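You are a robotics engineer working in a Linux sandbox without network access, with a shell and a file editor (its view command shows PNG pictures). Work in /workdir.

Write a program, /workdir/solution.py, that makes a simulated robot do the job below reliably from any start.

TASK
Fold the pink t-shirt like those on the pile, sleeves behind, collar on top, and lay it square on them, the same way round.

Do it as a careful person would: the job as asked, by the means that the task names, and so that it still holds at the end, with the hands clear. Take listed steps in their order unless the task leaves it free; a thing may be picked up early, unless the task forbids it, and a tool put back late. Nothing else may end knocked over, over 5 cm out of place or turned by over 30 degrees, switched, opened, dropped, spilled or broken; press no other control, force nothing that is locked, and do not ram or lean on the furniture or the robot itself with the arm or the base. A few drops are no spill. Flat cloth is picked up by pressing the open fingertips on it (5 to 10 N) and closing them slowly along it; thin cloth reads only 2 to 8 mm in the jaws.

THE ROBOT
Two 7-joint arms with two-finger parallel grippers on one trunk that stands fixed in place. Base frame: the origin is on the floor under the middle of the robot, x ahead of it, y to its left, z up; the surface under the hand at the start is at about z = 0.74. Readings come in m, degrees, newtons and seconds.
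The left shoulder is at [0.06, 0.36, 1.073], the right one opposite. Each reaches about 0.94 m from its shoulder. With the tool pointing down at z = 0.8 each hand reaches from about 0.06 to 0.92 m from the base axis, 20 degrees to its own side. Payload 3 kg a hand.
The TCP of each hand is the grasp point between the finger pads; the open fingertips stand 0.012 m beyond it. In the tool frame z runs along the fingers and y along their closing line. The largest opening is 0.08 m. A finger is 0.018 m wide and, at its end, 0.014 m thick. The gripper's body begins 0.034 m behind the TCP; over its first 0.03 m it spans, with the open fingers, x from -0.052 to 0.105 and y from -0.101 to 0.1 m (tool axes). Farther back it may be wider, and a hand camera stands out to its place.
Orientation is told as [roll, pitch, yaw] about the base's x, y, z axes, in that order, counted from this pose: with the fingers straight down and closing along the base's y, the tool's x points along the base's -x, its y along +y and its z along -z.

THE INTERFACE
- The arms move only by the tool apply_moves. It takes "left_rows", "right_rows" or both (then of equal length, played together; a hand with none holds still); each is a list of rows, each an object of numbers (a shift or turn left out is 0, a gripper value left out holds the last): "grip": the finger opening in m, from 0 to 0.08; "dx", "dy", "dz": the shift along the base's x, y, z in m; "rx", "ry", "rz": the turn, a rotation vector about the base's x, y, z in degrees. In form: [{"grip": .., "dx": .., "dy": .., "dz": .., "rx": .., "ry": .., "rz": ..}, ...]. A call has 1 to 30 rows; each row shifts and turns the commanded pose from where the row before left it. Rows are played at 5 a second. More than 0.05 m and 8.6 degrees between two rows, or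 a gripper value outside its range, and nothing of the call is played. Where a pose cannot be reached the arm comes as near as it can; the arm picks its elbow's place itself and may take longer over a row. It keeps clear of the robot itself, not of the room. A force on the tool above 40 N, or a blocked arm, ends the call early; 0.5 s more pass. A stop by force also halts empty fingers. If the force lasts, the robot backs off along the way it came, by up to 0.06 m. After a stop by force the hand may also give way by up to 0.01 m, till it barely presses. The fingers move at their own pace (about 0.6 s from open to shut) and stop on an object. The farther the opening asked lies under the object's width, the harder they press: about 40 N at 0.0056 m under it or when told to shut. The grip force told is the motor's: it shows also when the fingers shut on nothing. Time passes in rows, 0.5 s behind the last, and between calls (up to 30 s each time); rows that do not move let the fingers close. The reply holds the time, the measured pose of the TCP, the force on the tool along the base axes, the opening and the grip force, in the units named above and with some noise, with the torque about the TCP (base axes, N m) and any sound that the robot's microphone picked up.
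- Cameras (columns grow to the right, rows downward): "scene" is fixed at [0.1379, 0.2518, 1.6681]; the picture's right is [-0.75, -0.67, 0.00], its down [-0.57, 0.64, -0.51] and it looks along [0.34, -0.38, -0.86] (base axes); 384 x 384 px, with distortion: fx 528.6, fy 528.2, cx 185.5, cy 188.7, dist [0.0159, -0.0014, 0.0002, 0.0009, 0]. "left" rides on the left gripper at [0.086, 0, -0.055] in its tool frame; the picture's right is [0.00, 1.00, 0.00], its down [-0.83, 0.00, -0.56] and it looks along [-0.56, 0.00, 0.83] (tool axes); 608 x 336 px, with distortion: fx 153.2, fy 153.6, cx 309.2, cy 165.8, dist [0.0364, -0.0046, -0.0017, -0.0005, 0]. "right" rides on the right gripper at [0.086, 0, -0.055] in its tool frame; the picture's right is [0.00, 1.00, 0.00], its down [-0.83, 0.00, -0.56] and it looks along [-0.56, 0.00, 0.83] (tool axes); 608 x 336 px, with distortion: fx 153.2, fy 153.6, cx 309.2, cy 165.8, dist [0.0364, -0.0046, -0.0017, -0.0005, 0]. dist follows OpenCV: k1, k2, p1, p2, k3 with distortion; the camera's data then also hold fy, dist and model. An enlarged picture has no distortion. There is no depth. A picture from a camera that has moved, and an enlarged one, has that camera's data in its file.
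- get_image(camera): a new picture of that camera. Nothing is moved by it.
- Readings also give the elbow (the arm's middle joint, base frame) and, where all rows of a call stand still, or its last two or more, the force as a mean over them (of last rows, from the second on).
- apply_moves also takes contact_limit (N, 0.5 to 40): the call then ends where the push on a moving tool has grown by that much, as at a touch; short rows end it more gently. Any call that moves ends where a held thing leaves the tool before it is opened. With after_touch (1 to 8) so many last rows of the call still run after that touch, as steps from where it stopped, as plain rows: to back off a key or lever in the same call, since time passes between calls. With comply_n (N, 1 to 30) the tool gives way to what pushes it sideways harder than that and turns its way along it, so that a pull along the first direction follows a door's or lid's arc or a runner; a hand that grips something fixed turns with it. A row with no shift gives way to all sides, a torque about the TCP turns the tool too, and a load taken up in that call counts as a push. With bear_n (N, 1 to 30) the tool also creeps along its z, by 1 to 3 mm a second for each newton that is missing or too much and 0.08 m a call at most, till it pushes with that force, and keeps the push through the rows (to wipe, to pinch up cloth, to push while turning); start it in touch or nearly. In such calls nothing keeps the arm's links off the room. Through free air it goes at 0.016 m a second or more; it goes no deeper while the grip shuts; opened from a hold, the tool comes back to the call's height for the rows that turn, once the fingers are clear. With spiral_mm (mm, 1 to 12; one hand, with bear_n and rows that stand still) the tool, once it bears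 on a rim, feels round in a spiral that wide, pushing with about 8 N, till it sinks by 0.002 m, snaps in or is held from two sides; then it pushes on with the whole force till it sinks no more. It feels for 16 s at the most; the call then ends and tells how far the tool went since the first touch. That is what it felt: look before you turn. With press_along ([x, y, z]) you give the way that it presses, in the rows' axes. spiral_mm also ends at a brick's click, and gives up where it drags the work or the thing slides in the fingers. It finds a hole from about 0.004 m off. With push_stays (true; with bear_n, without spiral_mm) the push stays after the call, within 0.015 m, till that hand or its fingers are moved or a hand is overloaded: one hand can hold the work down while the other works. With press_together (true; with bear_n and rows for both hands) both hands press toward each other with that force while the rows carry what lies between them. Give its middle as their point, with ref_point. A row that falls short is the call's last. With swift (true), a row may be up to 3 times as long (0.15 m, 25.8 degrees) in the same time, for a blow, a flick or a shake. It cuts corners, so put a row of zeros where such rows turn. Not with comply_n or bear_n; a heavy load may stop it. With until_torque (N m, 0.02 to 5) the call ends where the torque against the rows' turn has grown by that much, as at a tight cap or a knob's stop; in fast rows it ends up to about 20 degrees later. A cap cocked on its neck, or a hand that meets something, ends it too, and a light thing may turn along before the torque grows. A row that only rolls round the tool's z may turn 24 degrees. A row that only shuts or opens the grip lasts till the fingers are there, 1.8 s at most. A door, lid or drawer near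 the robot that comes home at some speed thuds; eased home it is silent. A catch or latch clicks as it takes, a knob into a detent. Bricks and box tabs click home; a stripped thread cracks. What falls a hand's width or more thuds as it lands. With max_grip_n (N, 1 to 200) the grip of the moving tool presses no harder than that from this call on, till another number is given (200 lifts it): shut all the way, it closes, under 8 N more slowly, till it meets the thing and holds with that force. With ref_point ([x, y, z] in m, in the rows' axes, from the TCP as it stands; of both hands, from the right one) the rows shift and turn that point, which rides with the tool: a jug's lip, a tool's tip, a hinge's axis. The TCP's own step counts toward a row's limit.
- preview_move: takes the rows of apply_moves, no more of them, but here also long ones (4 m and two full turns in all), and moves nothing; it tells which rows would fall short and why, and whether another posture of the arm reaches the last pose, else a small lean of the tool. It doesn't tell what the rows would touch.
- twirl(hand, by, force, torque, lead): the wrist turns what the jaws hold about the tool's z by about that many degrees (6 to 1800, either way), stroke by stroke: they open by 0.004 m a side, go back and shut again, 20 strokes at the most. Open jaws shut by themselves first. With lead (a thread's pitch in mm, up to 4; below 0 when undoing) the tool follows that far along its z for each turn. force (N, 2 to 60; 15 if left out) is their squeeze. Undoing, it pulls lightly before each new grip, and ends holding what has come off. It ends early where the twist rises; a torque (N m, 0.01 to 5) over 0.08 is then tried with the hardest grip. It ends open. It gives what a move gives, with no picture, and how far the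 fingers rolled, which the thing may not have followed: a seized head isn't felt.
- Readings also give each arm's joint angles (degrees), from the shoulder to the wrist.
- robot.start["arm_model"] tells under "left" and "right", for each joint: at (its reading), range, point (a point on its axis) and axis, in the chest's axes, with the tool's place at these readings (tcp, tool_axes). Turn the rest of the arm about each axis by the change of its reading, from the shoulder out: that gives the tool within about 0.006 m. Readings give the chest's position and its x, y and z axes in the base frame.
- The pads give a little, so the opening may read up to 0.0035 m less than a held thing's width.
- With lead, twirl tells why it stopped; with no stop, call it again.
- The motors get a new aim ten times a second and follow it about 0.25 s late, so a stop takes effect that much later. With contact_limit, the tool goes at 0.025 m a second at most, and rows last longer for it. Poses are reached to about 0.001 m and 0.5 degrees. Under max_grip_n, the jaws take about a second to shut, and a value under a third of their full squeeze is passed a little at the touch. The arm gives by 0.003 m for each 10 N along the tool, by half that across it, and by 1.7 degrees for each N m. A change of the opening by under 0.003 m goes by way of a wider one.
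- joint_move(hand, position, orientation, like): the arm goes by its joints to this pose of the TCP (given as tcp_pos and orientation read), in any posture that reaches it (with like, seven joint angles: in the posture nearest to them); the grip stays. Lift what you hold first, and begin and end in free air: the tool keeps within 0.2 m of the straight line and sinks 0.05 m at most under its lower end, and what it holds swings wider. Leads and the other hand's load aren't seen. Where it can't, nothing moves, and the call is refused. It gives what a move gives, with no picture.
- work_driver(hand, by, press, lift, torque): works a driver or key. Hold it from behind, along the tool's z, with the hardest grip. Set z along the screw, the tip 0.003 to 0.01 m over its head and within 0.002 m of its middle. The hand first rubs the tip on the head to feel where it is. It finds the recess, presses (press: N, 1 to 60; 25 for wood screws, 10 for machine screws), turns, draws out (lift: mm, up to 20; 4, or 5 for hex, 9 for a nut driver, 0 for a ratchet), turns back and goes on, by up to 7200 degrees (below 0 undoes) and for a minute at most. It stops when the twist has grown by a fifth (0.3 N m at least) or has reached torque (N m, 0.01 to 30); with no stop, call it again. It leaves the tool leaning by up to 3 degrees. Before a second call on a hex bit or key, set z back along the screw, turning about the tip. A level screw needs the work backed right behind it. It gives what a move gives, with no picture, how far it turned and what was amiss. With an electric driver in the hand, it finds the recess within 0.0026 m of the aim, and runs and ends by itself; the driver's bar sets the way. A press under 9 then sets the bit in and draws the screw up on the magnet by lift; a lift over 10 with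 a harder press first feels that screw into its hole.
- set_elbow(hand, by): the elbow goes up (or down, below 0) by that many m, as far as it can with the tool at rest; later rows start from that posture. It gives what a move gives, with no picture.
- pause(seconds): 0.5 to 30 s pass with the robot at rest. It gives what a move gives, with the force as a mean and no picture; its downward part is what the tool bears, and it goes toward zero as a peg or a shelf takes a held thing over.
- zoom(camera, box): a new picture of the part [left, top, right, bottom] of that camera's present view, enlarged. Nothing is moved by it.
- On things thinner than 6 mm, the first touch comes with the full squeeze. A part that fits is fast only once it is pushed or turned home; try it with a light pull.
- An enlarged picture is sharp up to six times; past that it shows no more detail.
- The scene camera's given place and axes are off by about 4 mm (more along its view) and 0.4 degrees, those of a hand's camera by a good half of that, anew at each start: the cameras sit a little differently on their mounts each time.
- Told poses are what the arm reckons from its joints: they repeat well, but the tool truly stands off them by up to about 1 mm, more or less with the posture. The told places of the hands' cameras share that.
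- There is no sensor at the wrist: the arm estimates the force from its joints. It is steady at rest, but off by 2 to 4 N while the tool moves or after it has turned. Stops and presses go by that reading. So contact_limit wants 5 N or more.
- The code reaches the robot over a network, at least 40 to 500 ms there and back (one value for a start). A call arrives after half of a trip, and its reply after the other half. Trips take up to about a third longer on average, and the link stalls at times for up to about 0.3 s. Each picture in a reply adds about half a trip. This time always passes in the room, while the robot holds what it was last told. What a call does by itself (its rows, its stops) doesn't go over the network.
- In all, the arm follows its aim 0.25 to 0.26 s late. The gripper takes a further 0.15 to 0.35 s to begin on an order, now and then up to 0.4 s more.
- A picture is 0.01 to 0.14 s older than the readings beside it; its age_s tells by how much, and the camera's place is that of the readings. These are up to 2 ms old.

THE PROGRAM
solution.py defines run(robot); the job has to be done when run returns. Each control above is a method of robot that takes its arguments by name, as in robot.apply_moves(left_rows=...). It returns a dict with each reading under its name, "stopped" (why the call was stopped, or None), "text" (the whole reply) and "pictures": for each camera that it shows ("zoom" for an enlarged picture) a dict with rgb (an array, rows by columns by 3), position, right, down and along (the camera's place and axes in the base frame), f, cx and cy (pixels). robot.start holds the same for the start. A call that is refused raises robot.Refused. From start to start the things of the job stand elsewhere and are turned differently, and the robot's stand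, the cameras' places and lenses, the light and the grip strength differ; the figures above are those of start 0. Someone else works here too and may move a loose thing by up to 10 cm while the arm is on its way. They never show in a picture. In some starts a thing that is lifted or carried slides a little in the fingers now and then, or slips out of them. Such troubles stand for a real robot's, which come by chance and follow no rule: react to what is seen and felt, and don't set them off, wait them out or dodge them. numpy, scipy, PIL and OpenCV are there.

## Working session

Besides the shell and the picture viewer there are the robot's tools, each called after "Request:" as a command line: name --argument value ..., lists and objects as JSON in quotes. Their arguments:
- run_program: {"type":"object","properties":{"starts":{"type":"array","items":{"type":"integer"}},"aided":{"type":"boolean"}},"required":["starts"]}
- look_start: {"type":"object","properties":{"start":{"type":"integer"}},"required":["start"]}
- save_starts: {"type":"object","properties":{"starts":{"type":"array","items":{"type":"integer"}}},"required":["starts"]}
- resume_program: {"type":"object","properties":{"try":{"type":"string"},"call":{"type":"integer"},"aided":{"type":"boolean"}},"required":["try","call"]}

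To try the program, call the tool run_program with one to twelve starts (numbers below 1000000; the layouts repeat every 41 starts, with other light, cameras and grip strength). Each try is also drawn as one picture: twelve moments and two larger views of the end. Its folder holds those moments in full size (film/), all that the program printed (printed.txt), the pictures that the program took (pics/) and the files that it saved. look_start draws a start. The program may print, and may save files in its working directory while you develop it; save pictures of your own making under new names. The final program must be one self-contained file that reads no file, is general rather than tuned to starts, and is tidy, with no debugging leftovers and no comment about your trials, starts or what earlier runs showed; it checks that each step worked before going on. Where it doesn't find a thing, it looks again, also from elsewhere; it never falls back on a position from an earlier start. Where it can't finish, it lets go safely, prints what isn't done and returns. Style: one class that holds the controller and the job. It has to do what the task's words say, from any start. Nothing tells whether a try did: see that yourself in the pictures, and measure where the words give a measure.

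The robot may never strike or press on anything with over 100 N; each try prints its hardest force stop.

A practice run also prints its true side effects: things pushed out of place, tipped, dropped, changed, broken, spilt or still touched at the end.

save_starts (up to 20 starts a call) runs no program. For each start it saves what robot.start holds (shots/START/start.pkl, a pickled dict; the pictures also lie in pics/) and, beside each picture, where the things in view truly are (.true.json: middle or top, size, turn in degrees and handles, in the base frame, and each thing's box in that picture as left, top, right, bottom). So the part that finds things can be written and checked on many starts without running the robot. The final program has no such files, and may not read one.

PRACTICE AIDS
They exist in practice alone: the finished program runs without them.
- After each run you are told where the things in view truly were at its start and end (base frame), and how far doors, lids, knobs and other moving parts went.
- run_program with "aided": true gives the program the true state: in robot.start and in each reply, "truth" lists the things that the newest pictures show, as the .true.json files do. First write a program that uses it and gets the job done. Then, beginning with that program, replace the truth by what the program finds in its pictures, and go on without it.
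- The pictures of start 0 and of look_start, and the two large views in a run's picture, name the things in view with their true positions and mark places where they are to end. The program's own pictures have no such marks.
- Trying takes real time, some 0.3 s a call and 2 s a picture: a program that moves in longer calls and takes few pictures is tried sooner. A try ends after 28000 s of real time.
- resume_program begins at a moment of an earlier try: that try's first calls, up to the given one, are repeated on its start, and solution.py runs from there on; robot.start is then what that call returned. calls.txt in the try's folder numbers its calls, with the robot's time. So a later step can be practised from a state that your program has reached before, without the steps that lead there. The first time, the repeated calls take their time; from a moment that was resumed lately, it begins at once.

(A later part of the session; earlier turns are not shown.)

```bash
cd /workdir && cat src/core.py
```

```text
"""Spread a crumpled t-shirt, fold it and lay it on the pile of folded ones.

Places and directions in the table's plane are complex numbers, x + iy, in the base frame.
"""
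import re
from collections import namedtuple
from contextlib import suppress

import cv2
import numpy as np
from scipy import ndimage, optimize
from scipy.spatial.transform import Rotation

LEFT, RIGHT = HANDS = ("left", "right")
SIDE = {LEFT: 1, RIGHT: -1}
SHOULDER = {LEFT: 0.06 + 0.36j, RIGHT: 0.06 - 0.36j}
SHOULDER_Z = 1.073
ARM_LENGTH = 0.705                  # from the shoulder to the wrist, nearly stretched
# The right wrist seen from above, from the tool's axis: away from the shoulder + i to the left.
WRIST = np.array([0, -0.044, -0.088, -0.088 + 0.06j])

TABLE_Z = 0.74
TABLE_SIZE = 0.70 + 1.24j
TOUCH_Z = TABLE_Z + 0.0125          # TCP height with the fingertips on the bare table
CLOTH_Z = TABLE_Z + 0.004
PACKET_Z = TABLE_Z + 0.013
PILE_Z = TABLE_Z + 0.06
STACK_Z = PILE_Z + 0.022
PILE_HALF = 0.122 + 0.1075j         # half length and half width of a folded shirt
PILE_FLOWER = -0.009 + 0.006j       # its printed flower, seen from its middle
# The folded strip is narrower than the pile, as its ends spread on the way there; the hem has to stay hidden.
TOP_WIDTH, HEM_WIDTH = 0.192, 0.182
PACKET_FLOWER = 0.008               # how far the flower of the newly folded shirt lies ahead of its middle
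# Half of the shirt's top edge, from the collar's middle outward: up the shirt + i across it.
NECKLINE = np.array([0, 0.002 + 0.025j, 0.012 + 0.055j, 0.066j, -0.02 + 0.11j])
SLEEVE_TIP, HEM_CORNER = -0.116 + 0.26j, -0.455 + 0.166j
HALF_SHIRT = np.r_[NECKLINE, -0.045 + 0.165j, SLEEVE_TIP, -0.206 + 0.208j, -0.193 + 0.163j, HEM_CORNER]
# Where to press on the shirt to slide it, from its collar.
PRESSES = (np.array([-0.08, -0.17, -0.29, -0.39])[:, None] + [-0.055j, 0, 0.055j]).ravel()
# The last stations of laying a hanging shirt down: distance from the end, height, share of the slant, lean.
LAY_DOWN = [(0.1, 0.065, 0.4, 15), (0.04, 0.015, 0.1, 25), (0, 0, 0, 25)]
LAY_LOOSELY = [(0.1, 0.08, 0, 0)]

CELL = 0.002
GRID = np.arange(0.1, 1.2, CELL)[:, None] + 1j * np.arange(-0.8, 0.8, CELL)
CLEAR_VIEW = (114, 0, 504, 214)     # the part of a hand camera's picture above the fingers
WHOLE_VIEW = (0, 0, 608, 336)

# tilt points the way the fingers lean, and its length is the angle in radians.
Aim = namedtuple("Aim", "at z yaw tilt grip", defaults=(0j, None))
# Both hands, span apart; angle is the direction from the right hand to the left one.
# The left hand is higher by slant.
Bar = namedtuple("Bar", "at z angle span slant tilt", defaults=(0.0, 0j))
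Frame = namedtuple("Frame", "at axis")
Sight = namedtuple("Sight", "points outline flower")
# One side of the shirt lying free: its hem corner, its sleeve's tip, and the ways up it and out from it.
Flank = namedtuple("Flank", "hem sleeve up out")


class Setback(Exception):
    """A step did not work out."""


def heading(angle):
    return np.exp(1j * np.radians(angle))


def bearing(vector, around=0.0, period=360.0):
    """The direction in degrees, counted so that it lies nearest to `around`."""
    return (np.angle(vector, deg=True) - around + period / 2) % period - period / 2 + around


def unit(vector):
    return vector / np.maximum(abs(vector), 1e-9)


def least(*values):
    return np.min(np.broadcast_arrays(*values), axis=0)


class ShirtFolder:
    def __init__(self, robot):
        self.robot = robot
        self.state = robot.start
        self.table = None           # near right corner
        self.pile = None            # Frame; the axis points to the collar
        self.up = None              # the way from the hem to the collar, once folding has begun
        self.halved = False         # whether the strip has been folded in two
        self.lays = 0               # how often in a row the shirt was laid down by its side
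        self.slides = 0             # how often in a row it was slid
        self.stackings = 0          # how often it was laid on the pile
        self.setbacks = 0           # how many steps in a row went wrong
        self.twist = 0.0            # yaw of the hands against the line between them

    # ------------------------------------------------------------------ moving

    @staticmethod
    def rotation(yaw, tilt):
        return Rotation.from_rotvec([tilt.imag, -tilt.real, 0]) * Rotation.from_euler("z", yaw, degrees=True)

    @staticmethod
    def spare_reach(hand, at, z, tilt):
        """How much farther the arm could stretch in this pose."""
        flat, up = np.sin(abs(tilt)) * unit(tilt), -np.cos(abs(tilt))
        out, rise = at - 0.207 * flat - SHOULDER[hand], z - 0.207 * up - SHOULDER_Z
        along = (out * np.conj(flat)).real + rise * up
        across = np.sqrt(np.maximum(abs(out) ** 2 + rise ** 2 - along ** 2, 0))
        return ARM_LENGTH - np.hypot(along, across - 0.088)

    @staticmethod
    def wrist_bend(distance, z, lean):
        """The wrist's angle in degrees (0 is straight) for a TCP this far out; -90 if the elbow would jam."""
        wrist = distance + 1j * (z - SHOULDER_Z) + (0.207j - 0.088) * np.exp(1j * lean)
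        forearm = np.arccos(np.minimum((abs(wrist) ** 2 + 0.0476) / (0.7856 * abs(wrist)), 1))
        return np.where(abs(wrist) > 0.23, np.degrees(np.angle(wrist) - forearm - lean) + 78, -90)

    def within_reach(self, hand, aim):
        """The aim with its lean changed just enough to get there with the wrist still bent."""
        out = aim.at - SHOULDER[hand]
        changes = np.radians(np.arange(-90, 90, 0.5))
        tilts = aim.tilt + unit(out) * changes
        bend = self.wrist_bend(abs(out), aim.z, (tilts / unit(out)).real)
        fault = np.maximum(-bend, 0) + 1000 * np.maximum(-self.spare_reach(hand, aim.at, aim.z, tilts), 0)
        return aim._replace(tilt=tilts[np.argmin(fault + abs(changes))])

    def leaning(self, hand, at, z, yaw, tilt):
        """An Aim with as much of this tilt as the arm takes with its elbow upright and its wrist at ease."""
        out = at - SHOULDER[hand]
        leans = (tilt / unit(out)).real - np.radians(np.arange(60))
        at_ease = self.wrist_bend(abs(out), z, leans) > 10
        return Aim(at, z, yaw, leans[np.argmax(at_ease)] * unit(out))

    def pose(self, hand):
        x, y, z = self.state[hand + "_tcp_pos"]
        turn = Rotation.from_euler("xyz", self.state[hand + "_orientation"], degrees=True)
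        fingers = turn.apply([0, 0, -1])
        tilt = unit(complex(*fingers[:2])) * np.arccos(min(-fingers[2], 1))
        ahead = (self.rotation(0, tilt).inv() * turn).apply([1, 0, 0])
        return Aim(complex(x, y), z, bearing(complex(*ahead[:2]), -80 * SIDE[hand]), tilt)

    def steps(self, hand, start, goal, count):
        """Shifts and turns that lead from one aim to the next in so many rows."""
        aims = [start] + [
            self.within_reach(hand, Aim(*(a + (b - a) * k / count for a, b in zip(start[:4], goal[:4]))))
            for k in range(1, count + 1)]
        turns = [self.rotation(aim.yaw, aim.tilt) for aim in aims]
        return np.hstack([np.diff([[aim.at.real, aim.at.imag, aim.z] for aim in aims], axis=0),
                          [(b * a.inv()).as_rotvec(degrees=True) for a, b in zip(turns, turns[1:])]])

    @staticmethod
    def wrist_gap(left, right):
        """The room between the two wrists when they stand over these places."""
        return least(*(abs(left + one * unit(left - SHOULDER[LEFT]) - right - other * unit(right - SHOULDER[RIGHT]))
                       for one in WRIST.conj() for other in WRIST)) - 0.128

    def apart(self, way, gap):
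        """The aims within reach, and splayed just enough to keep this gap between the wrists."""
        if len(way) == 1:
            return {hand: self.within_reach(hand, aim) for hand, aim in way.items()}
        inward, choices = unit(way[RIGHT].at - way[LEFT].at), []
        for splay in np.radians(np.arange(0, 15)):
            aims = {hand: self.within_reach(hand, way[hand]._replace(tilt=way[hand].tilt + side * splay * inward))
                    for hand, side in SIDE.items()}
            wrists = [aim.at - 0.207 * np.sin(abs(aim.tilt)) * unit(aim.tilt) for aim in aims.values()]
            choices.append((self.wrist_gap(*wrists), aims))
            if choices[-1][0] > gap:
                break
        return max(choices, key=lambda choice: choice[0])[1]

    def rows(self, start, goal, speed):
        """The rows from the start's aims to the goal's, each a dict from hand to row."""
        count = 1
        while True:
            steps = {hand: self.steps(hand, start[hand], goal[hand], count) for hand in goal}
            sizes = np.linalg.norm(np.vstack(list(steps.values())).reshape(-1, 2, 3), axis=2)
            excess = (sizes / [speed / 5, 8.5]).max()
            if excess <= 1:
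                break
            if count > 200:
                raise Setback("a pose is out of reach")
            count = int(np.ceil(count * excess))
        grips = {hand: {} if aim.grip is None else {"grip": aim.grip} for hand, aim in goal.items()}
        return [{hand: dict(zip(("dx", "dy", "dz", "rx", "ry", "rz"), steps[hand][k].tolist()), **grips[hand])
                 for hand in goal} for k in range(count)]

    def play(self, rows, **options):
        """Run the rows. Returns the index of the one that fell short, if any did."""
        for first in range(0, len(rows), 30):
            self.state = self.robot.apply_moves(
                **{hand + "_rows": [row[hand] for row in rows[first:first + 30]] for hand in rows[0]}, **options)
            stopped = self.state["stopped"]
            if stopped and "contact_limit" in options and "force" in stopped:
                break
            if stopped:
                raise Setback(stopped)
            short = re.search(r"out of reach\D*(\d+)", self.state["text"])
            if short:
                return first + int(short[1]) - 1
        return None

    def move(self, *ways, speed=0.245, **options):
        """Go through the ways, each a dict from hand to Aim. Where an arm falls short, go on with less lean."""
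        hands, lean = [hand for hand in HANDS if any(hand in way for way in ways)], 1.0
        while ways:
            last, rows, ends = {hand: self.pose(hand) for hand in hands}, [], []
            for way in ways:
                goal = self.apart(last | {hand: aim._replace(tilt=lean * aim.tilt) for hand, aim in way.items()},
                                  0.025 - 0.02 * lean)
                rows += self.rows(last, goal, speed)
                ends.append(len(rows))
                last = goal
            short = self.play(rows, **options)
            if short is None:
                return
            ways = ways[np.searchsorted(ends, short, "right"):]
            if all(abs(aim.at - self.pose(hand).at) + abs(aim.z - self.pose(hand).z) < 0.008
                   for hand, aim in ways[0].items()):
                ways = ways[1:]
            elif lean > 0:
                lean -= 0.5
            else:
                raise Setback("a pose was out of reach")

    def nudge(self, hands, *rows, **options):
        self.play([dict.fromkeys(hands, row) for row in rows], **options)

    def unwind(self):
        """Bring an arm whose elbow or wrist has wandered off back to its upright posture."""
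        for hand in HANDS:
            aim = self.pose(hand)
            out = unit(aim.at - SHOULDER[hand])
            elbow = (complex(*self.state[hand + "_elbow"][:2]) - SHOULDER[hand]) / out
            joints = self.state[hand + "_joint angles"]
            if abs(elbow.imag) > 0.08 or abs(joints[2]) > 45 or abs(joints[4]) > 70:
                swing = -SIDE[hand] * bearing(out)
                self.state = self.robot.joint_move(
                    hand=hand, position=self.state[hand + "_tcp_pos"], orientation=self.state[hand + "_orientation"],
                    like=[swing, 10, 0, 90, 0, 90, SIDE[hand] * aim.yaw + swing])

    def bar(self):
        left, right = self.pose(LEFT), self.pose(RIGHT)
        return Bar((left.at + right.at) / 2, (left.z + right.z) / 2, bearing(left.at - right.at, 90),
                   abs(left.at - right.at), left.z - right.z)

    def on_bar(self, bar):
        return {hand: self.leaning(hand, bar.at + side * bar.span / 2 * heading(bar.angle),
                                   bar.z + side * bar.slant / 2, bar.angle - 90 - 90 * side + self.twist, bar.tilt)
                for hand, side in SIDE.items()}

    def carry(self, *bars, **options):
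        """Move both hands as one through the bars."""
        ways, last = [], self.bar()
        for bar in bars:
            count = int(abs(bar.angle - last.angle) / 25) + 1
            ways += [self.on_bar(Bar(*(a + (b - a) * k / count for a, b in zip(last, bar))))
                     for k in range(1, count + 1)]
            last = bar
        self.move(*ways, **options)

    # ------------------------------------------------------------------ seeing

    @staticmethod
    def sample(picture, places, z):
        """Red, green and blue at these places of a level plane; NaN outside the picture."""
        rays = np.stack([places.real, places.imag, np.full(places.shape, z)], -1) - picture["position"]
        depth = np.maximum(rays @ picture["along"], 0.01)
        column, row = ((rays @ picture[axis] / depth * picture["f"] + picture[middle]).astype("f4")
                       for axis, middle in (("right", "cx"), ("down", "cy")))
        colours = cv2.remap(picture["rgb"].astype("f4") + 1, column, row, cv2.INTER_LINEAR,
                            borderValue=(np.nan,) * 3)
        return np.moveaxis(colours, -1, 0)

    @staticmethod
    def cells(places):
        """The places as (column, row) of GRID."""
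        offset = (np.asarray(places) - GRID[0, 0]) / CELL
        return np.stack([offset.imag, offset.real], -1).round().astype("i4")

    @staticmethod
    def flowers(red, green, blue):
        """Where the yellow hearts of printed flowers are."""
        yellow = (blue < 0.66 * green) & (green > 0.7 * red) & (red > 0.95 * green)
        labels, count = ndimage.label(ndimage.binary_opening(yellow))
        sizes = np.bincount(labels.ravel()) * CELL ** 2
        return [GRID[labels == k].mean() for k in range(1, count + 1) if 1e-4 < sizes[k] < 1.2e-3]

    def photograph(self, hand, box=CLEAR_VIEW):
        return self.robot.zoom(camera=hand, box=list(box))["pictures"]["zoom"]

    def find_table(self, pictures):
        """The near right corner of the table-sized rectangle that holds the most blue."""
        votes = np.zeros(GRID.shape)
        for picture in pictures:
            red, green, blue = self.sample(picture, GRID, TABLE_Z)
            tint = (green + blue) / (2 * red)
            usual = np.nanpercentile(tint[abs(GRID - 0.62) < 0.28], 75)
            votes += (tint > 0.93 * usual).astype(float) - ((tint < 0.91 * usual) & (tint > 0.62 * usual))
< truncated lines 299-746 >
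...ingers(places, {LEFT: angle - 180, RIGHT: angle}, 0.045)
        self.nudge(HANDS, {}, {}, {}, bear_n=5)
        down = {hand: self.pose(hand) for hand in HANDS}
        self.move(*({hand: self.touching(hand, middle + share * shift + (aim.at - middle) * heading(share * turn),
                                         aim.yaw + share * turn)._replace(z=aim.z) for hand, aim in down.items()}
                    for share in np.linspace(0, 1, 3 + int(abs(turn) / 15))[1:]), speed=0.12, bear_n=5)
        self.nudge(HANDS, {"dz": 0.03}, {"dz": 0.045})
        self.up = self.up and self.up * heading(turn)
        return True

    def turn_over(self, pulls, radii, outward, rest):
        """Pull the held edge outward, swing it over on these radii, bring it down `rest` above the table and let go."""
        held = {hand: self.pose(hand) for hand in HANDS}
        start = {hand: Aim(aim.at + pull * outward, aim.z + 0.008, aim.yaw)
                 for (hand, aim), pull in zip(held.items(), pulls)}
        if max(pulls) > 0:
            self.move(start, speed=0.12)
        self.move(*({hand: self.leaning(hand, aim.at - outward * radius * (1 - np.cos(np.pi * share)),
                                        TOUCH_Z + rest * share + 0.78 * max(radius.real, 0.05) * np.sin(np.pi * share),
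                                        aim.yaw, outward * np.radians(25) * max(2 * share - 1, 0))
                     for (hand, aim), radius in zip(start.items(), radii)} for share in np.linspace(0, 1, 8)[1:]),
                  speed=0.16)
        self.check_hold()
        self.let_go(-outward)

    def plan_side_fold(self, sight):
        """If the shirt lies smooth on its face with a side still out, the plan for folding that in.

        It holds the collar, the Flank, the fold's Frame and how far to pull hem and sleeve outward first.
        """
        overlap, sides, rough = self.match_shirt(sight)
        (collar, misfit), up = self.find_collar(sight, rough), rough.axis
        self.note("match", overlap, sides, misfit, float(bearing(up)), sight.flower is not None) if overlap > 0.8 else None
        if sight.flower is not None or overlap < 0.89 or misfit > 0.009:
            return None
        # The side nearest to the robot comes last in this loop, and is the one to fold.
        for out in np.sort(1j * up * np.array(sides))[::-1]:
            along, across = ((sight.outline - collar) / up).real, ((sight.outline - collar) / out).real
            tips = [np.argmax(across - 1.2 * along), np.argmax(across + 0.3 * along)]
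            faults = along[tips] + 1j * across[tips] - [HEM_CORNER, SLEEVE_TIP]
            if (abs(faults.real) > 0.045).any() or (faults.imag < [-0.075, -0.04]).any():
                self.note("faults", faults)
                return None
        flank = Flank(*sight.outline[tips], up, out)
        if len(sides) == 2:
            low = flank.hem - (HEM_CORNER.imag - HEM_WIDTH / 2 + 0.008) * out
            high = flank.sleeve - (SLEEVE_TIP.imag + max(faults[1].imag, -0.004) - TOP_WIDTH / 2 + 0.009) * out
            return collar, flank, Frame(low, unit(high - low)), np.clip(0.01 - faults.imag, 0.01, 0.045)
        folded = (across < 0) & (along > -0.42) & (along < -0.06)
        edge, stray = self.fit_line(sight.outline[folded][np.argsort(along[folded])])
        half = ((collar - edge.at) / edge.axis * up / out).real
        self.note("edge", stray, half)
        if stray > 0.007 or not 0.075 < half < 0.122:
            return None
        # A hem corner that lies nearer than it should is ruffled, and has that much slack.
        corner = (flank.hem - edge.at) / edge.axis
        slack = max(HEM_CORNER.imag + HEM_WIDTH / 2 - abs(corner.imag) - 0.014, 0)
        low = edge.at + corner.real * edge.axis + (HEM_WIDTH - slack / 2) * out
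        high = collar + np.clip(half, TOP_WIDTH - half, TOP_WIDTH + 0.008 - half) * out
        return collar, flank, Frame(low, unit(high - low)), np.zeros(2)

    def fold_side(self, sight, collar, flank, fold, pulls):
        """Fold one side in, with its sleeve."""
        out = flank.out * fold.axis / flank.up
        places = np.array([self.grasp_place(sight, corner) for corner in (flank.hem, flank.sleeve)])
        # Pinching draws the whole shirt a little toward the hands, and the bend takes up cloth.
        # The sleeve is drawn toward the hem, which tucks the shoulder in.
        radii = ((places - fold.at) / out).real - 0.02 + np.array([0, 0.0075]) * fold.axis / out

        def need(moved):
            closing, pulled = moved(out) - moved(0j), [moved(place) for place in places + pulls * out]
            return least(self.either_room(*map(moved, places), closing),
                         np.maximum(*(self.carry_room(*pulled[::order], TOUCH_Z) for order in (1, -1))) + 0.01,
                         self.either_room(*map(moved, places + (pulls - 2 * radii) * out), closing) + 0.02)

        self.up = fold.axis
        if not self.make_room(sight, collar + PRESSES * flank.up, need):
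            order = 1 if self.pinch_pair(*places, out) else -1
            self.note("pulls", pulls) if pulls.any() else None
            self.turn_over(pulls[::order], radii[::order], out, 0.015)

    def fit_box(self, sight, axis):
        """Frame and size of the rectangle round a folded shirt whose sides run roughly along the axis."""
        local = (sight.outline - sight.points.mean()) / axis
        beside = abs(local.real) < np.ptp(local.real) / 2 - 0.045
        sides = [local[beside & (sign * local.imag > 0)] for sign in (1, -1)]
        axis *= unit(sum(self.fit_line(side[np.argsort(side.real)])[0].axis for side in sides))
        local = sight.outline / axis
        low, high = (complex(*np.percentile([local.real, local.imag], share, axis=1)) for share in (2, 98))
        return Frame((low + high) / 2 * axis, axis), high - low

    def fold_across(self, sight, strip, size):
        """Fold the strip's upper half onto the lower one, away from the robot, which brings the collar on top."""
        local = (sight.points - strip.at) / strip.axis
        chest = local[abs(local.real - size.real / 2 + 0.065) < 0.02].imag
        middle, half = (chest.max() + chest.min()) / 2, np.ptp(chest) / 2 - 0.019
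        corners = np.array([complex(local.real[abs(local.imag - across) < 0.008].max() - 0.018, across)
                            for across in (middle - half, middle + half)])
        radii = 2 * PILE_HALF.real - (size.real / 2 - corners.real)
        places, pulls = strip.at + corners * strip.axis, np.array([0, 0.04, 0.08, 0.12])

        def rooms(moved):
            """The room for each of the distances by which the held strip could first be pulled nearer."""
            stages = [[[moved(place) for place in places + (pull - share * radii) * strip.axis]
                       for share in (0, 1, 2.1)] for pull in pulls]
            return np.array([least(self.carry_room(*start, TOUCH_Z), self.pair_room(*crease),
                                   self.carry_room(*end, TOUCH_Z), 0.03) for start, crease, end in stages])

        if self.make_room(sight, strip.at + (0.235 + PRESSES) * strip.axis,
                          lambda moved: least(self.pair_room(*map(moved, places)), rooms(moved).max(axis=0)), 2e-4):
            return
        self.pinch_pair(*places, strip.axis, 0.046)
        self.halved, self.up = True, -strip.axis
        pull = pulls[np.argmax(rooms(lambda place: place))]
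        self.turn_over((pull, pull), radii, strip.axis, 0.022)

    # ------------------------------------------------------------------ stacking

    def over_pile(self, span, offset, height, lean=0):
        """The Bar over the pile. Where the left hand would not reach, it stays aside and slants the shirt across."""
        asides = np.arange(0, 0.25, 0.002) * unit(SHOULDER[LEFT] - self.pile.at)
        middle, axis = self.pile.at + offset * self.pile.axis, self.pile.axis
        lefts = middle + asides + 0.5j * span * axis
        aside = asides[np.argmax(self.spare_reach(LEFT, lefts, PILE_Z + height, unit(lefts - SHOULDER[LEFT])) > -0.007)]
        slant = -span * np.clip((aside / axis).imag / 0.21, 0, 0.27)
        return Bar(middle + aside, PILE_Z + height, bearing(1j * axis, 90), np.sqrt(span ** 2 - slant ** 2), slant,
                   np.radians(lean) * axis)

    def stack(self, sight, packet, size):
        """Lift the folded shirt by its fold and lay it on the pile, collar first. True if it then lies well."""
        half = size.imag / 2 - 0.022
        # For a pile at the end of its reach, the left hand takes the very corner.
        leftward = 0.006j * (self.over_pile(2 * half, PILE_HALF.real, 0.2).slant < -0.01)
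        corners = packet.at + (0.014 - size.real / 2 + np.array([1j * half + 2 * leftward, -1j * half])) * packet.axis
        presses = packet.at + self.rectangle(size / 2 - 0.04 - 0.03j) * packet.axis
        if self.make_room(sight, presses, lambda moved: self.pair_room(*map(moved, corners)), 2e-4):
            return False
        self.pinch_pair(*corners, opening=0.05)
        start, length = self.bar(), size.real - 0.032
        self.carry(*(start._replace(at=start.at + 0.6 * length * (1 - np.cos(angle)) * packet.axis,
                                    z=start.z + length * np.sin(angle)) for angle in np.radians([20, 40, 60])),
                   start._replace(at=start.at + 0.4 * length * packet.axis, z=PILE_Z + length + 0.06), speed=0.15)
        self.check_hold()
        far = size.real / 2 - 0.007 + leftward
        self.carry(self.over_pile(start.span, far + 0.04, length + 0.06), speed=0.15)
        self.check_hold()
        pile = self.find_pile(self.photograph(RIGHT, WHOLE_VIEW))
        if pile and abs(pile.at - self.pile.at) + 0.1 * abs(pile.axis - self.pile.axis) > 0.025:
            self.note("PILE MOVED", pile)
            self.pile = pile
        slope = [(length + 0.04, length + 0.005, 0), (length, length - 0.008, 0), (0.08, 0.08, 15), (0.03, 0.042, 25),
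                 (0, 0.03, 25)]
        self.carry(*(self.over_pile(start.span, far - length + back, height, lean)
                     for back, height, lean in slope), speed=0.1)
        self.check_hold()
        self.let_go(-self.pile.axis, 0.03)
        return self.check_stack()

    def check_stack(self):
        """Look straight down on the pile. True if the shirt may stay there; otherwise it is taken off again."""
        self.move({LEFT: self.viewpoint(0.17),
                   RIGHT: Aim(self.pile.at, 1.18, bearing(1j * self.pile.axis, 90), grip=0.08)})
        self.unwind()
        picture = self.photograph(RIGHT)
        sight, packet = self.find_shirt(picture, PILE_Z + 0.016), self.find_stacked(picture)
        if sight is None:
            raise Setback("the pile is not to be seen")
        self.stackings += 1
        if packet:
            local = (sight.outline - self.pile.at) / self.pile.axis
            overhang = np.sort(np.maximum(abs(local.real) - PILE_HALF.real, abs(local.imag) - PILE_HALF.imag))[-8]
            error = max(overhang, abs(packet.at - self.pile.at) - 0.008, 0.1 * abs(packet.axis - self.pile.axis))
            self.note("stack", overhang, (packet.at - self.pile.at) / self.pile.axis, float(bearing(packet.axis / self.pile.axis)),
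                      np.array([local.real.max() - .122, -local.real.min() - .122, local.imag.max() - .1075, -local.imag.min() - .1075]))
            if error < 0.014 + 0.003 * self.stackings:
                return True
        place = self.pile.at + 0.05 * unit(sight.points.mean() - self.pile.at)
        self.pinch({RIGHT: place}, {RIGHT: bearing(1j * self.pile.axis, 90)}, 0.06, PILE_Z - TABLE_Z + 0.002)
        self.up = None
        raise Setback("the shirt did not lie square on the pile")

    # ------------------------------------------------------------------ the job

    def step(self):
        """Look at the shirt and do what it needs next. True once it lies on the pile."""
        sight = self.survey(PACKET_Z if self.halved else CLOTH_Z)
        if sight is None:
            if not self.halved:
                raise Setback("the shirt is not to be seen")
            return self.check_stack()
        if self.setbacks % 4 == 3:
            return self.open_out(sight)
        if self.up:
            box, size = self.fit_box(sight, self.up)
            fill = len(sight.points) * CELL ** 2 / (size.real * size.imag)
            self.note("box", box.at, float(bearing(box.axis)), size, fill, sight.flower and (sight.flower - box.at) / box.axis)
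            if fill > 0.85 and abs(size.imag - 0.205) < 0.027:
                self.up = box.axis
                if self.halved and abs(size.real - 0.247) < 0.022 and sight.flower is not None:
                    return self.stack(sight, box, size)
                if size.real > 0.45 and not self.halved:
                    return self.fold_across(sight, box, size)
        self.up, self.halved = None, False
        plan = self.plan_side_fold(sight)
        if plan:
            return self.fold_side(sight, *plan)
        # The other sleeve may show halfway up the side.
        flanks = self.find_flanks(sight, 105) or self.find_flanks(sight, 55)[:1]
        if flanks and self.lays < 4:
            return self.lay_by_side(sight, flanks)
        return self.open_out(sight)

    def put_down(self, hands):
        """Bring what these hands hold to the middle of the table."""
        middle = self.middle() + 0.05
        way = {hand: Aim(middle + 0.06j * (len(hands) - 1 + side * len(hands)), TABLE_Z + 0.6, -90 * side) if hand in hands
               else self.viewpoint(middle.imag + 0.3 * side)._replace(yaw=-90 * side) for hand, side in SIDE.items()}
        self.move({hand: self.pose(hand)._replace(z=max(self.pose(hand).z, TABLE_Z + 0.25)) for hand in HANDS}, way)
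        self.move({hand: way[hand]._replace(z=TABLE_Z + 0.11) for hand in hands})

    def let_go_safely(self):
        """Put down whatever the hands hold, open them and raise them."""
        laden = [hand for hand in HANDS if self.holds(hand) and self.pose(hand).z > PILE_Z]
        with suppress(Setback, self.robot.Refused):
            if laden:
                self.put_down(laden)
        for rows in ([{"dz": 0.02}], [{"grip": 0.03}], [{"dz": 0.04}, {"dz": 0.04, "grip": 0.06}]):
            with suppress(Setback, self.robot.Refused):
                self.nudge(HANDS, *rows)

    def work(self):
        trouble = "the shirt would not fold neatly"
        while self.state["t"] < self.limit and self.setbacks < 9:
            try:
                if self.step():
                    return
                self.setbacks = 0
            except (Setback, self.robot.Refused) as setback:
                trouble, self.setbacks = setback, self.setbacks + 1
                self.note("SETBACK", setback)
                self.let_go_safely()
        print("The shirt is not folded and stacked:", trouble)

    def note(self, *a):
        pass
```

```bash
cd /workdir && cat src/dev.py src/j5.py dev/mk.sh dev/lg2.sh dev/ed.py; ls dev runs | head -150
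```

```text
import time, pickle, traceback
class Spy:
    def __init__(s, r): s.r = r; s.start = r.start; s.Refused = r.Refused; s.calls = 0; s.truth = None; s.t = r.start.get('t', 0)
    def __getattr__(s, n):
        def f(**k):
            o = getattr(s.r, n)(**k); s.calls += 1; s.t = o.get('t', s.t)
            for t in o.get('truth') or []:
                if t['name'] == 'pink t-shirt': s.truth = t
            for p in o['pictures'].values(): p['truth'] = o.get('truth')
            if n != 'preview_move' and (o['stopped'] or 'out of reach' in o['text']): s.log('STOP', (o['stopped'] or '')[:110], [l for l in o['text'].split('\n') if 'reach' in l])
            return o
        return f
class Dev(ShirtFolder):
    def __init__(s, robot):
        super().__init__(Spy(robot)); s.t0 = time.time(); s.n = 0; s.robot.log = s.note
        if 'left_tcp_pos' not in s.state: s.state = s.robot.pause(seconds=0.5)
    def note(s, *a):
        f = lambda x: np.round(x, 3) if isinstance(x, (float, complex, np.ndarray)) else x
        print(f"[{s.robot.calls} t={s.robot.t:.0f} w={time.time()-s.t0:.0f}]", *map(f, a), file=open('log.txt', 'a'))
    def st(s, tag):
        t = s.state
        s.note(tag, *[f"{h[0]}:{np.round(t[h+'_tcp_pos'],4).tolist()} {[round(v) for v in t[h+'_orientation']]} q{[round(v) for v in t[h+'_joint angles'][0:5:2]+t[h+'_joint angles'][5:6]]} F{[round(v) for v in t[h+'_wrist_force']]} o={t[h+'_opening']}".replace(', ', ',') for h in HANDS])
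    def tr(s, tag):
        t = s.robot.truth
        if t: s.note(tag, 'OC', str(t['own_corners']).replace(' ', ''), 'N', t['neck'], 'C', str(t['corners']).replace(' ', ''), 'top', t['top_z'], 'open', t['lies_open'])
    def photograph(s, hand, *a):
        p = super().photograph(hand, *a); s.n += 1; name = f'v{s.n:02d}_{traceback.extract_stack()[-2].name.strip("<>").replace("listcomp","survey")}_{hand[0]}'
        p['table'] = s.table; p['pile'] = s.pile and tuple(s.pile); p['call'] = s.robot.calls
        cv2.imwrite(name + '.png', p['rgb'][..., ::-1]); pickle.dump(p, open(name + '.pkl', 'wb')); return p
    def survey(s, *a):
        o = super().survey(*a); s.note(f'survey v{s.n-1:02d}', 'area', len(o.points) * CELL ** 2, 'table', s.table, 'pile', s.pile.at, float(bearing(s.pile.axis))); s.tr(' '); return o
    def pinch(s, *a, **k):
        try: super().pinch(*a, **k)
        finally: s.st('pinch'); s.tr(' ')
class J(Dev):
    limit = 260
    def check_stack(s):
        if not s.stackings:
            s.move({LEFT: s.viewpoint(0.17), RIGHT: Aim(s.pile.at, 1.0, 0.0)})
            s.move({LEFT: Aim(s.pile.at + 0.27j, 0.90, -90, -0.7j, 0.08)}); p = s.robot.zoom(camera='left', box=[214, 110, 404, 215])['pictures']['zoom']; cv2.imwrite('side.png', p['rgb'][..., ::-1])
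        return super().check_stack()
    def job(s):
        s.setup(); s.work(); s.tr('end')
    def setup(s): pass
def run(robot): J(robot).job()
def true_up(s):
    s.robot.get_image(camera='left'); t = s.robot.truth; s.up = unit(complex(*t['neck'][:2]) - complex(*t['centre'][:2])); s.limit = s.state['t'] + 75
# mk.sh ['python setup statements using s'] : build the dev solution
cd /workdir; cat src/core.py src/dev.py src/j5.py > solution.py
if [ -n "$1" ]; then head -1 dev/lay.py >> solution.py; printf 'def lay(s,k): s.table=LAY[k][0]; s.pile=Frame(LAY[k][1],heading(LAY[k][2]))\ndef setup(s):\n    %s\nJ.setup=setup\n' "$1" >> solution.py; fi
bash dev/lg.sh "$@" | sed 's/: [0-9]* lay [^|]*|/: /; s/[0-9]* slide [^|]*/sl/g; s/|[0-9]* \(edge\|pulls\|match\|box\)/|\1/g; s/match/m/g; s/|box [0-9.-]* .4[0-9]*+.3[^|]*//g; s/ STOP  [^|]*other arm[^|]*/ arms/g'
import re
P='/workdir/src/core.py'
def get(): return open(P).read()
def rep(a,b,n=1):
    s=get(); assert s.count(a)==n,(s.count(a),a); open(P,'w').write(s.replace(a,b))
def method(name,new):
    s=get(); m=re.search(r'(    @staticmethod\n)?    def '+name+r'\(.*?(?=\n    (?:@staticmethod|def |# ---)|\n\ndef |\Z)',s,re.S); assert m,name
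    new=new.strip('\n')
    open(P,'w').write(s[:m.start()]+(new+'\n' if new else '')+s[m.end()+(0 if new else 1):])
dev:
base.py
big.py
core_022.py
core_023.py
e1.py
e10.py
e11.py
e12.py
e13.py
e14.py
e15.py
e16.py
e17.py
e2.py
e20.py
e21.py
e3.py
e4.py
e5.py
e6.py
e7.py
e8.py
e9.py
ed.py
fake.py
flat.py
half.py
lay.py
lg.sh
lg2.sh
mk.sh
mont.py
o.py
off.py
ortho0.py
p11.py
p12.py
pin.py
score.py
sol_023.py
sv.py
up.py
vis.py
wid.py

runs:
002_start0
003_start0
004_start1
004_start14
004_start19
004_start3
005_start3
006_start3
007_start3
008_start3
009_start3
010_start3
011_start3
012_start3
013_start3
014_start10
014_start11
014_start13
014_start2
014_start6
014_start7
014_start8
014_start9
015_start3
016_start0
016_start1
016_start10
016_start11
016_start2
016_start3
016_start4
016_start5
016_start6
016_start7
016_start8
016_start9
017_start7
018_start0
019_start7
020_start7
021_start7
022_start7
023_start0
023_start1
023_start12
023_start16
023_start2
023_start3
023_start4
023_start5
023_start6
023_start7
023_start8
023_start9
024_start6
025_start6
026_start8
027_start0
027_start1
027_start10
027_start11
027_start16
027_start17
027_start2
027_start4
027_start5
027_start6
027_start7
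027_start8
028_start41
028_start42
028_start44
028_start45
028_start46
028_start47
028_start49
028_start50
028_start51
028_start52
028_start53
028_start57
029_start82
029_start83
029_start84
029_start85
029_start86
029_start87
029_start88
029_start89
029_start90
029_start91
029_start92
029_start93
030_start100
030_start101
030_start127
030_start129
030_start131
030_start132
030_start94
030_start95
030_start96
030_start97
```

```bash
cd /workdir && sed -n 296,530p src/core.py
```

```text
            usual = np.nanpercentile(tint[abs(GRID - 0.62) < 0.28], 75)
            votes += (tint > 0.93 * usual).astype(float) - ((tint < 0.91 * usual) & (tint > 0.62 * usual))
        size = self.cells(GRID[0, 0] + TABLE_SIZE)
        score = cv2.matchTemplate(votes.astype("f4"), np.ones(size[::-1], "f4"), cv2.TM_CCORR)
        return GRID[np.unravel_index(np.argmax(score), score.shape)]

    def match_folded(self, picture, flower):
        """How well a folded shirt fits round this flower, and its Frame."""
        steps = np.arange(-0.14, 0.141, 0.004)
        local = (steps[:, None] + 1j * steps).ravel()
        pattern = ((abs(local.real) > 0.114) | (abs(local.imag) > 0.1)) * 0.5
        from_flower = local - PILE_FLOWER
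        pattern[(abs(from_flower.real + 0.066) < 0.007) & (abs(from_flower.imag) < 0.05)] = 1.5
        used = abs(from_flower) > 0.045
        axes = heading(np.arange(0, 360.0))
        red, green, _ = self.sample(picture, flower + axes[:, None] * from_flower[used], PILE_Z)
        paleness = np.nan_to_num(np.clip(green / red, 0.55, 0.8), nan=0.68)
        pattern = pattern[used] - pattern[used].mean()
        score = paleness @ pattern / (paleness.std(axis=1) * pattern.std() * pattern.size + 1e-9)
        axis = axes[np.argmax(score)]
        return score.max(), Frame(flower - PILE_FLOWER * axis, axis)

    def find_pile(self, picture):
        """The Frame of the pile's top shirt."""
        flowers = self.flowers(*self.sample(picture, GRID, PILE_Z))
        matches = [self.match_folded(picture, flower) for flower in flowers
                   if self.pile is None or abs(flower - self.pile.at) < 0.14]
        score, frame = max(matches, key=lambda match: match[0], default=(0, None))
        return frame if score > 0.55 else None

    def find_stacked(self, picture):
        """The Frame of the shirt laid on the pile, from its flower and the lettering below that."""
        sight = self.find_shirt(picture, STACK_Z)
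        if sight is None or sight.flower is None:
            return None
        ring = sight.points[abs(abs(sight.points - sight.flower) - 0.066) < 0.014]
        red, green, _ = self.sample(picture, ring[None], STACK_Z)[:, 0]
        letters = np.clip(np.nan_to_num(green / red - np.nanmedian(green / red)) - 0.1, 0, 0.1)
        axis = unit((letters * (sight.flower - ring)).sum())
        return Frame(sight.flower - PACKET_FLOWER * axis, axis)

    def find_shirt(self, picture, z=CLOTH_Z):
        """The Sight of the largest pink thing at this height; below its top, the pile is left out."""
        red, green, blue = self.sample(picture, GRID, z)
        pink = ((red > 1.3 * green + 4) & (blue > 0.9 * green) & (red > blue)).astype("u1")
        if z < PILE_Z:
            corners = self.pile.at + self.pile.axis * self.rectangle(PILE_HALF + 0.01 + 0.01j)
            eye, eye_z = complex(*picture["position"][:2]), picture["position"][2]
            shadow = np.r_[corners, eye + (corners - eye) * (eye_z - z) / (eye_z - PILE_Z)]
            cv2.fillConvexPoly(pink, cv2.convexHull(self.cells(shadow)), 0)
        pink = cv2.morphologyEx(pink, cv2.MORPH_CLOSE, np.ones((3, 3)))
        pink = cv2.morphologyEx(pink, cv2.MORPH_OPEN, np.ones((3, 3)))
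        contours = cv2.findContours(pink, cv2.RETR_EXTERNAL, cv2.CHAIN_APPROX_NONE)[0]
        contour = max(contours, key=cv2.contourArea, default=None)
        if contour is None or cv2.contourArea(contour) * CELL ** 2 < 0.012:
            return None
        mask = cv2.fillPoly(np.zeros_like(pink), [contour], 1) > 0
        flowers = [at for at in self.flowers(red, green, blue) if mask[tuple(self.cells(at)[::-1])]]
        ring = ndimage.uniform_filter1d(GRID[contour[:, 0, 1], contour[:, 0, 0]], 3, mode="wrap")
        if (np.conj(ring) * np.roll(ring, -1)).imag.sum() < 0:
            ring = ring[::-1]
        run = np.cumsum(abs(ring - np.roll(ring, 1)))
        outline = np.interp(np.arange(run[0], run[-1], CELL), run, ring)
        return Sight(GRID[mask], outline, flowers[0] if flowers else None)

    @staticmethod
    def fit_line(points):
        """The Frame of the line through the points, from first to last, and how far they stray from it."""
        middle = points.mean()
        axis = heading(bearing(((points - middle) ** 2).sum(), 2 * bearing(points[-1] - points[0])) / 2)
        return Frame(middle, axis), ((points - middle) / axis).imag.std()

    def find_flanks(self, sight, straight):
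        """Every square corner from which an edge, straight for so many cells, leads to a sleeve; the best first."""
        found = []
        for sense in (1, -1):
            ring = sight.outline[::sense]
            bend = sense * bearing((np.roll(ring, -18) - ring) / (ring - np.roll(ring, 18)))
            for index in np.flatnonzero((bend > 50) & (bend == ndimage.maximum_filter1d(bend, 31, mode="wrap"))):
                path = np.resize(np.roll(ring, -index), max(len(ring), 300))
                side, side_stray = self.fit_line(path[10:straight])
                hem, hem_stray = self.fit_line(path[::-1][10:180 - straight])
                out = -1j * sense * side.axis
                along, across = ((path[:300] - path[0]) / side.axis).real, ((path[:300] - side.at) / out).real
                tip = 130 + np.argmax((across + 0.3 * along)[130:])
                misfit = np.array([side_stray / 0.007, hem_stray / 0.007,
                                   (sense * bearing(hem.axis / side.axis) - 88) / 32,
                                   (across[tip] - 0.095) / 0.07, (along[tip] - 0.34) / 0.07,
                                   (np.roll(bend, -index)[tip % len(ring)] - 90) / 50,
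                                   across[straight:tip].min() / 0.03, across[straight] / 0.025])
                if abs(misfit).max() < 1:
                    found.append(((misfit ** 2).sum(), Flank(path[0], path[tip], side.axis, out)))
        return [flank for _, flank in sorted(found, key=lambda entry: entry[0])]

    def match_shirt(self, sight):
        """The best match among the flat shirt and those with one side folded in.

        Returns how well it overlaps, the sides that are still out (1 is left) and the collar's rough Frame.
        """
        whole, axes = np.r_[HALF_SHIRT, HALF_SHIRT[::-1].conj()], heading(np.arange(0, 360, 1.5))
        half = np.interp(whole.real, [HEM_CORNER.real, 0], [HEM_WIDTH, TOP_WIDTH]) / 2 + 0.004
        folded = whole.real + 1j * np.clip(whole.imag, -half, half)
        middle, anchor, matches = sight.points.mean(), GRID.mean() + 0.2, []
        for sides in ((1, -1), (1,), (-1,)):
            shape = np.where(np.isin(np.sign(whole.imag), sides), whole, folded)
            mask = cv2.fillPoly(np.zeros(GRID.shape, "u1"), [self.cells(anchor + shape)], 1)
            centre = GRID[mask > 0].mean()
            cells = self.cells(centre + (sight.points[::11] - middle) / axes[:, None]).astype("f4")
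            shared = cv2.remap(mask, cells, None, cv2.INTER_NEAREST).mean(axis=1) * len(sight.points)
            axis = axes[np.argmax(shared)]
            matches.append((shared.max() / (len(sight.points) + mask.sum() - shared.max()), sides,
                            Frame(middle + (anchor - centre) * axis, axis)))
        return max(matches, key=lambda match: match[0])

    @staticmethod
    def find_collar(sight, rough):
        """The middle of the stretch of outline near this Frame that is most like the collar, and its misfit."""
        edge = np.r_[NECKLINE[:0:-1].conj(), NECKLINE]
        run = np.r_[0, np.cumsum(abs(np.diff(edge)))]
        model = np.interp(np.arange(0.02, run[-1] - 0.02, CELL), run, edge)
        ring = sight.outline
        stretches = ring[(np.arange(len(ring))[:, None] + np.arange(len(model))) % len(ring)]
        middles, centred = stretches.mean(axis=1, keepdims=True), model - model.mean()
        axes = unit((stretches - middles) @ centred.conj())[:, None]
        errors = (stretches - middles) / axes - centred
        misfit = np.sqrt((abs(errors) ** 2).mean(axis=1) + 4 * (abs(errors[:, 8:] - errors[:, :-8]) ** 2).mean(axis=1))
        places = (middles - model.mean() * axes)[:, 0]
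        misfit += (abs(places - rough.at) > 0.045) | (abs(bearing(axes[:, 0] / rough.axis)) > 18)
        return places[np.argmin(misfit)], misfit.min()

    @staticmethod
    def rectangle(half):
        return np.array([half, -half.conjugate(), -half, half.conjugate()])

    def viewpoint(self, y):
        """A pose from which a hand's camera sees the table's whole depth around this y."""
        near = 0.3 if self.table is None else self.table.real
        pitch = np.interp(near, [0.22, 0.42], [19, 4])
        return Aim(0.57 + 1j * y, 1.27, 0.0, -np.radians(pitch) + 0j, 0.08)

    def survey(self, z=CLOTH_Z):
        """Look down with both empty hands, note where the pile is and return the shirt's Sight, if any."""
        for shift in (0, -0.12, 0.12):
            over_pile = np.clip(-0.3 if self.pile is None else self.pile.at.imag, -0.42, -0.28)
            self.move({LEFT: self.viewpoint(0.17 + shift), RIGHT: self.viewpoint(over_pile + shift)})
            self.unwind()
            pictures = [self.photograph(hand) for hand in HANDS]
            if self.table is None:
                self.table = self.find_table(pictures)
            # After a setback, what lies on top of the pile may be the shirt itself.
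            if self.pile is None or not self.setbacks:
                self.pile = self.find_pile(pictures[1]) or self.pile or self.find_pile(pictures[0])
            sight = self.pile and (self.find_shirt(pictures[0], z) or self.find_shirt(pictures[1], z))
            if sight:
                return sight
        if self.pile is None:
            raise Setback("the pile is not to be seen")
        return None

    # ------------------------------------------------------------------ room to work

    def off_pile(self, places):
        local = (places - self.pile.at) / self.pile.axis
        along, across = abs(local.real) - PILE_HALF.real, abs(local.imag) - PILE_HALF.imag
        return np.hypot(np.maximum(along, 0), np.maximum(across, 0)) + np.minimum(np.maximum(along, across), 0)

    def off_walls(self, places):
        gap = self.table + TABLE_SIZE - places
        return np.minimum(gap.real, gap.imag)

    def cloth_room(self, places):
        """How far cloth at these places stays from the pile and the table's edges."""
        inside = places - self.table
        return least(inside.real, inside.imag, self.off_walls(places) - 0.03, self.off_pile(places) - 0.03)

    def hand_room(self, hand, at, z, yaw):
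        """How far the gripper stays from the walls, the pile and the robot's own body."""
        bulk = 0.17j + (0.13 if z < TABLE_Z + 0.42 else 0.08)      # high up, only the fingers point at the far wall
        room = least(abs(at - SHOULDER[hand]) - 0.345, at.real - 0.27, self.off_walls(at + bulk))
        if z < PILE_Z + 0.04:
            for corner in (0.04 + 0.102j, 0.04 - 0.102j, -0.04 + 0.102j, -0.04 - 0.102j, 0.052,
                           -0.105 + 0.05j, -0.105 - 0.05j, -0.105):
                room = np.minimum(room, 3 * (self.off_pile(at + corner * heading(yaw)) - 0.015))
        return room

    def free_room(self, hand, at, z, yaw):
        """The room for a pose in which the hand may lean outward, the more the higher it is."""
        lean = np.radians(np.interp(z - TABLE_Z, [0.02, 0.1, 0.3], [15, 40, 60]))
        spare = self.spare_reach(hand, at, z, lean * unit(at - SHOULDER[hand]))
        return np.minimum(self.hand_room(hand, at, z, yaw), spare)

    def pinch_room(self, hand, at, yaw):
        """The room for a pinch, and the lean it takes; both fingertips have to stay level."""
        leans = np.radians([0, -8, 8, -16, 16, -24]).reshape(-1, *[1] * np.ndim(at * yaw))
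        spare = self.spare_reach(hand, at, TOUCH_Z, leans * heading(yaw))
        lean = leans.ravel()[np.argmax(np.minimum(spare, 0), axis=0)]
        room = least(self.hand_room(hand, at, TOUCH_Z, yaw), spare.max(axis=0), (at - self.table).real - 0.008)
        return room, lean * heading(yaw)

    def arms_room(self, left, right):
        """Positive where each hand keeps clear of the other wrist and forearm, and neither reaches across."""
        span, splay = abs(left - right), 0.016 * unit(left - right)
        room = (np.interp(span, [0.15, 0.3], [32, 68]) - abs(bearing(left - right, 95) - 95)) * 0.002
        for hand, own, other in ((LEFT, left, right), (RIGHT, right, left)):
            local = (other - own) / unit(own - SHOULDER[hand])
            room = np.minimum(room, abs(local - np.minimum(local.real, 0)) - 0.08)
        return least(room, span - 0.135, self.wrist_gap(left + splay, right - splay))

    def pair_room(self, left, right, closing=None):
        """The room for pinching two places at once, closing across their line unless told otherwise."""
        angle = bearing(left - right, 90)
        if closing is not None:
            angle = bearing(1j * closing, angle, 180)
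        return least(self.pinch_room(LEFT, left, angle - 180)[0],
                     self.pinch_room(RIGHT, right, angle)[0], self.arms_room(left, right))

    def carry_room(self, left, right, z):
        """The room for holding the shirt at two places."""
        angle = bearing(left - right, 90)
        return least(self.free_room(LEFT, left, z, angle - 180), self.free_room(RIGHT, right, z, angle),
                     self.arms_room(left, right))

    def either_room(self, one, other, closing=None):
        return np.maximum(self.pair_room(one, other, closing), self.pair_room(other, one, closing))

    # ------------------------------------------------------------------ handling cloth

    def touching(self, hand, at, yaw, floor=0.0):
        """The Aim with both fingertips on the table, or on something `floor` higher."""
        tilt = self.pinch_room(hand, at, yaw)[1]
        return Aim(at, TOUCH_Z + floor + 0.0008 + 0.007 * abs(tilt), yaw, tilt)

    def set_down_fingers(self, places, yaws, opening, floor=0.0):
        """Bring the open fingertips down on the cloth. True if they met it above the table."""
        aims = {hand: self.touching(hand, at, yaws[hand], floor)._replace(grip=opening) for hand, at in places.items()}
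```

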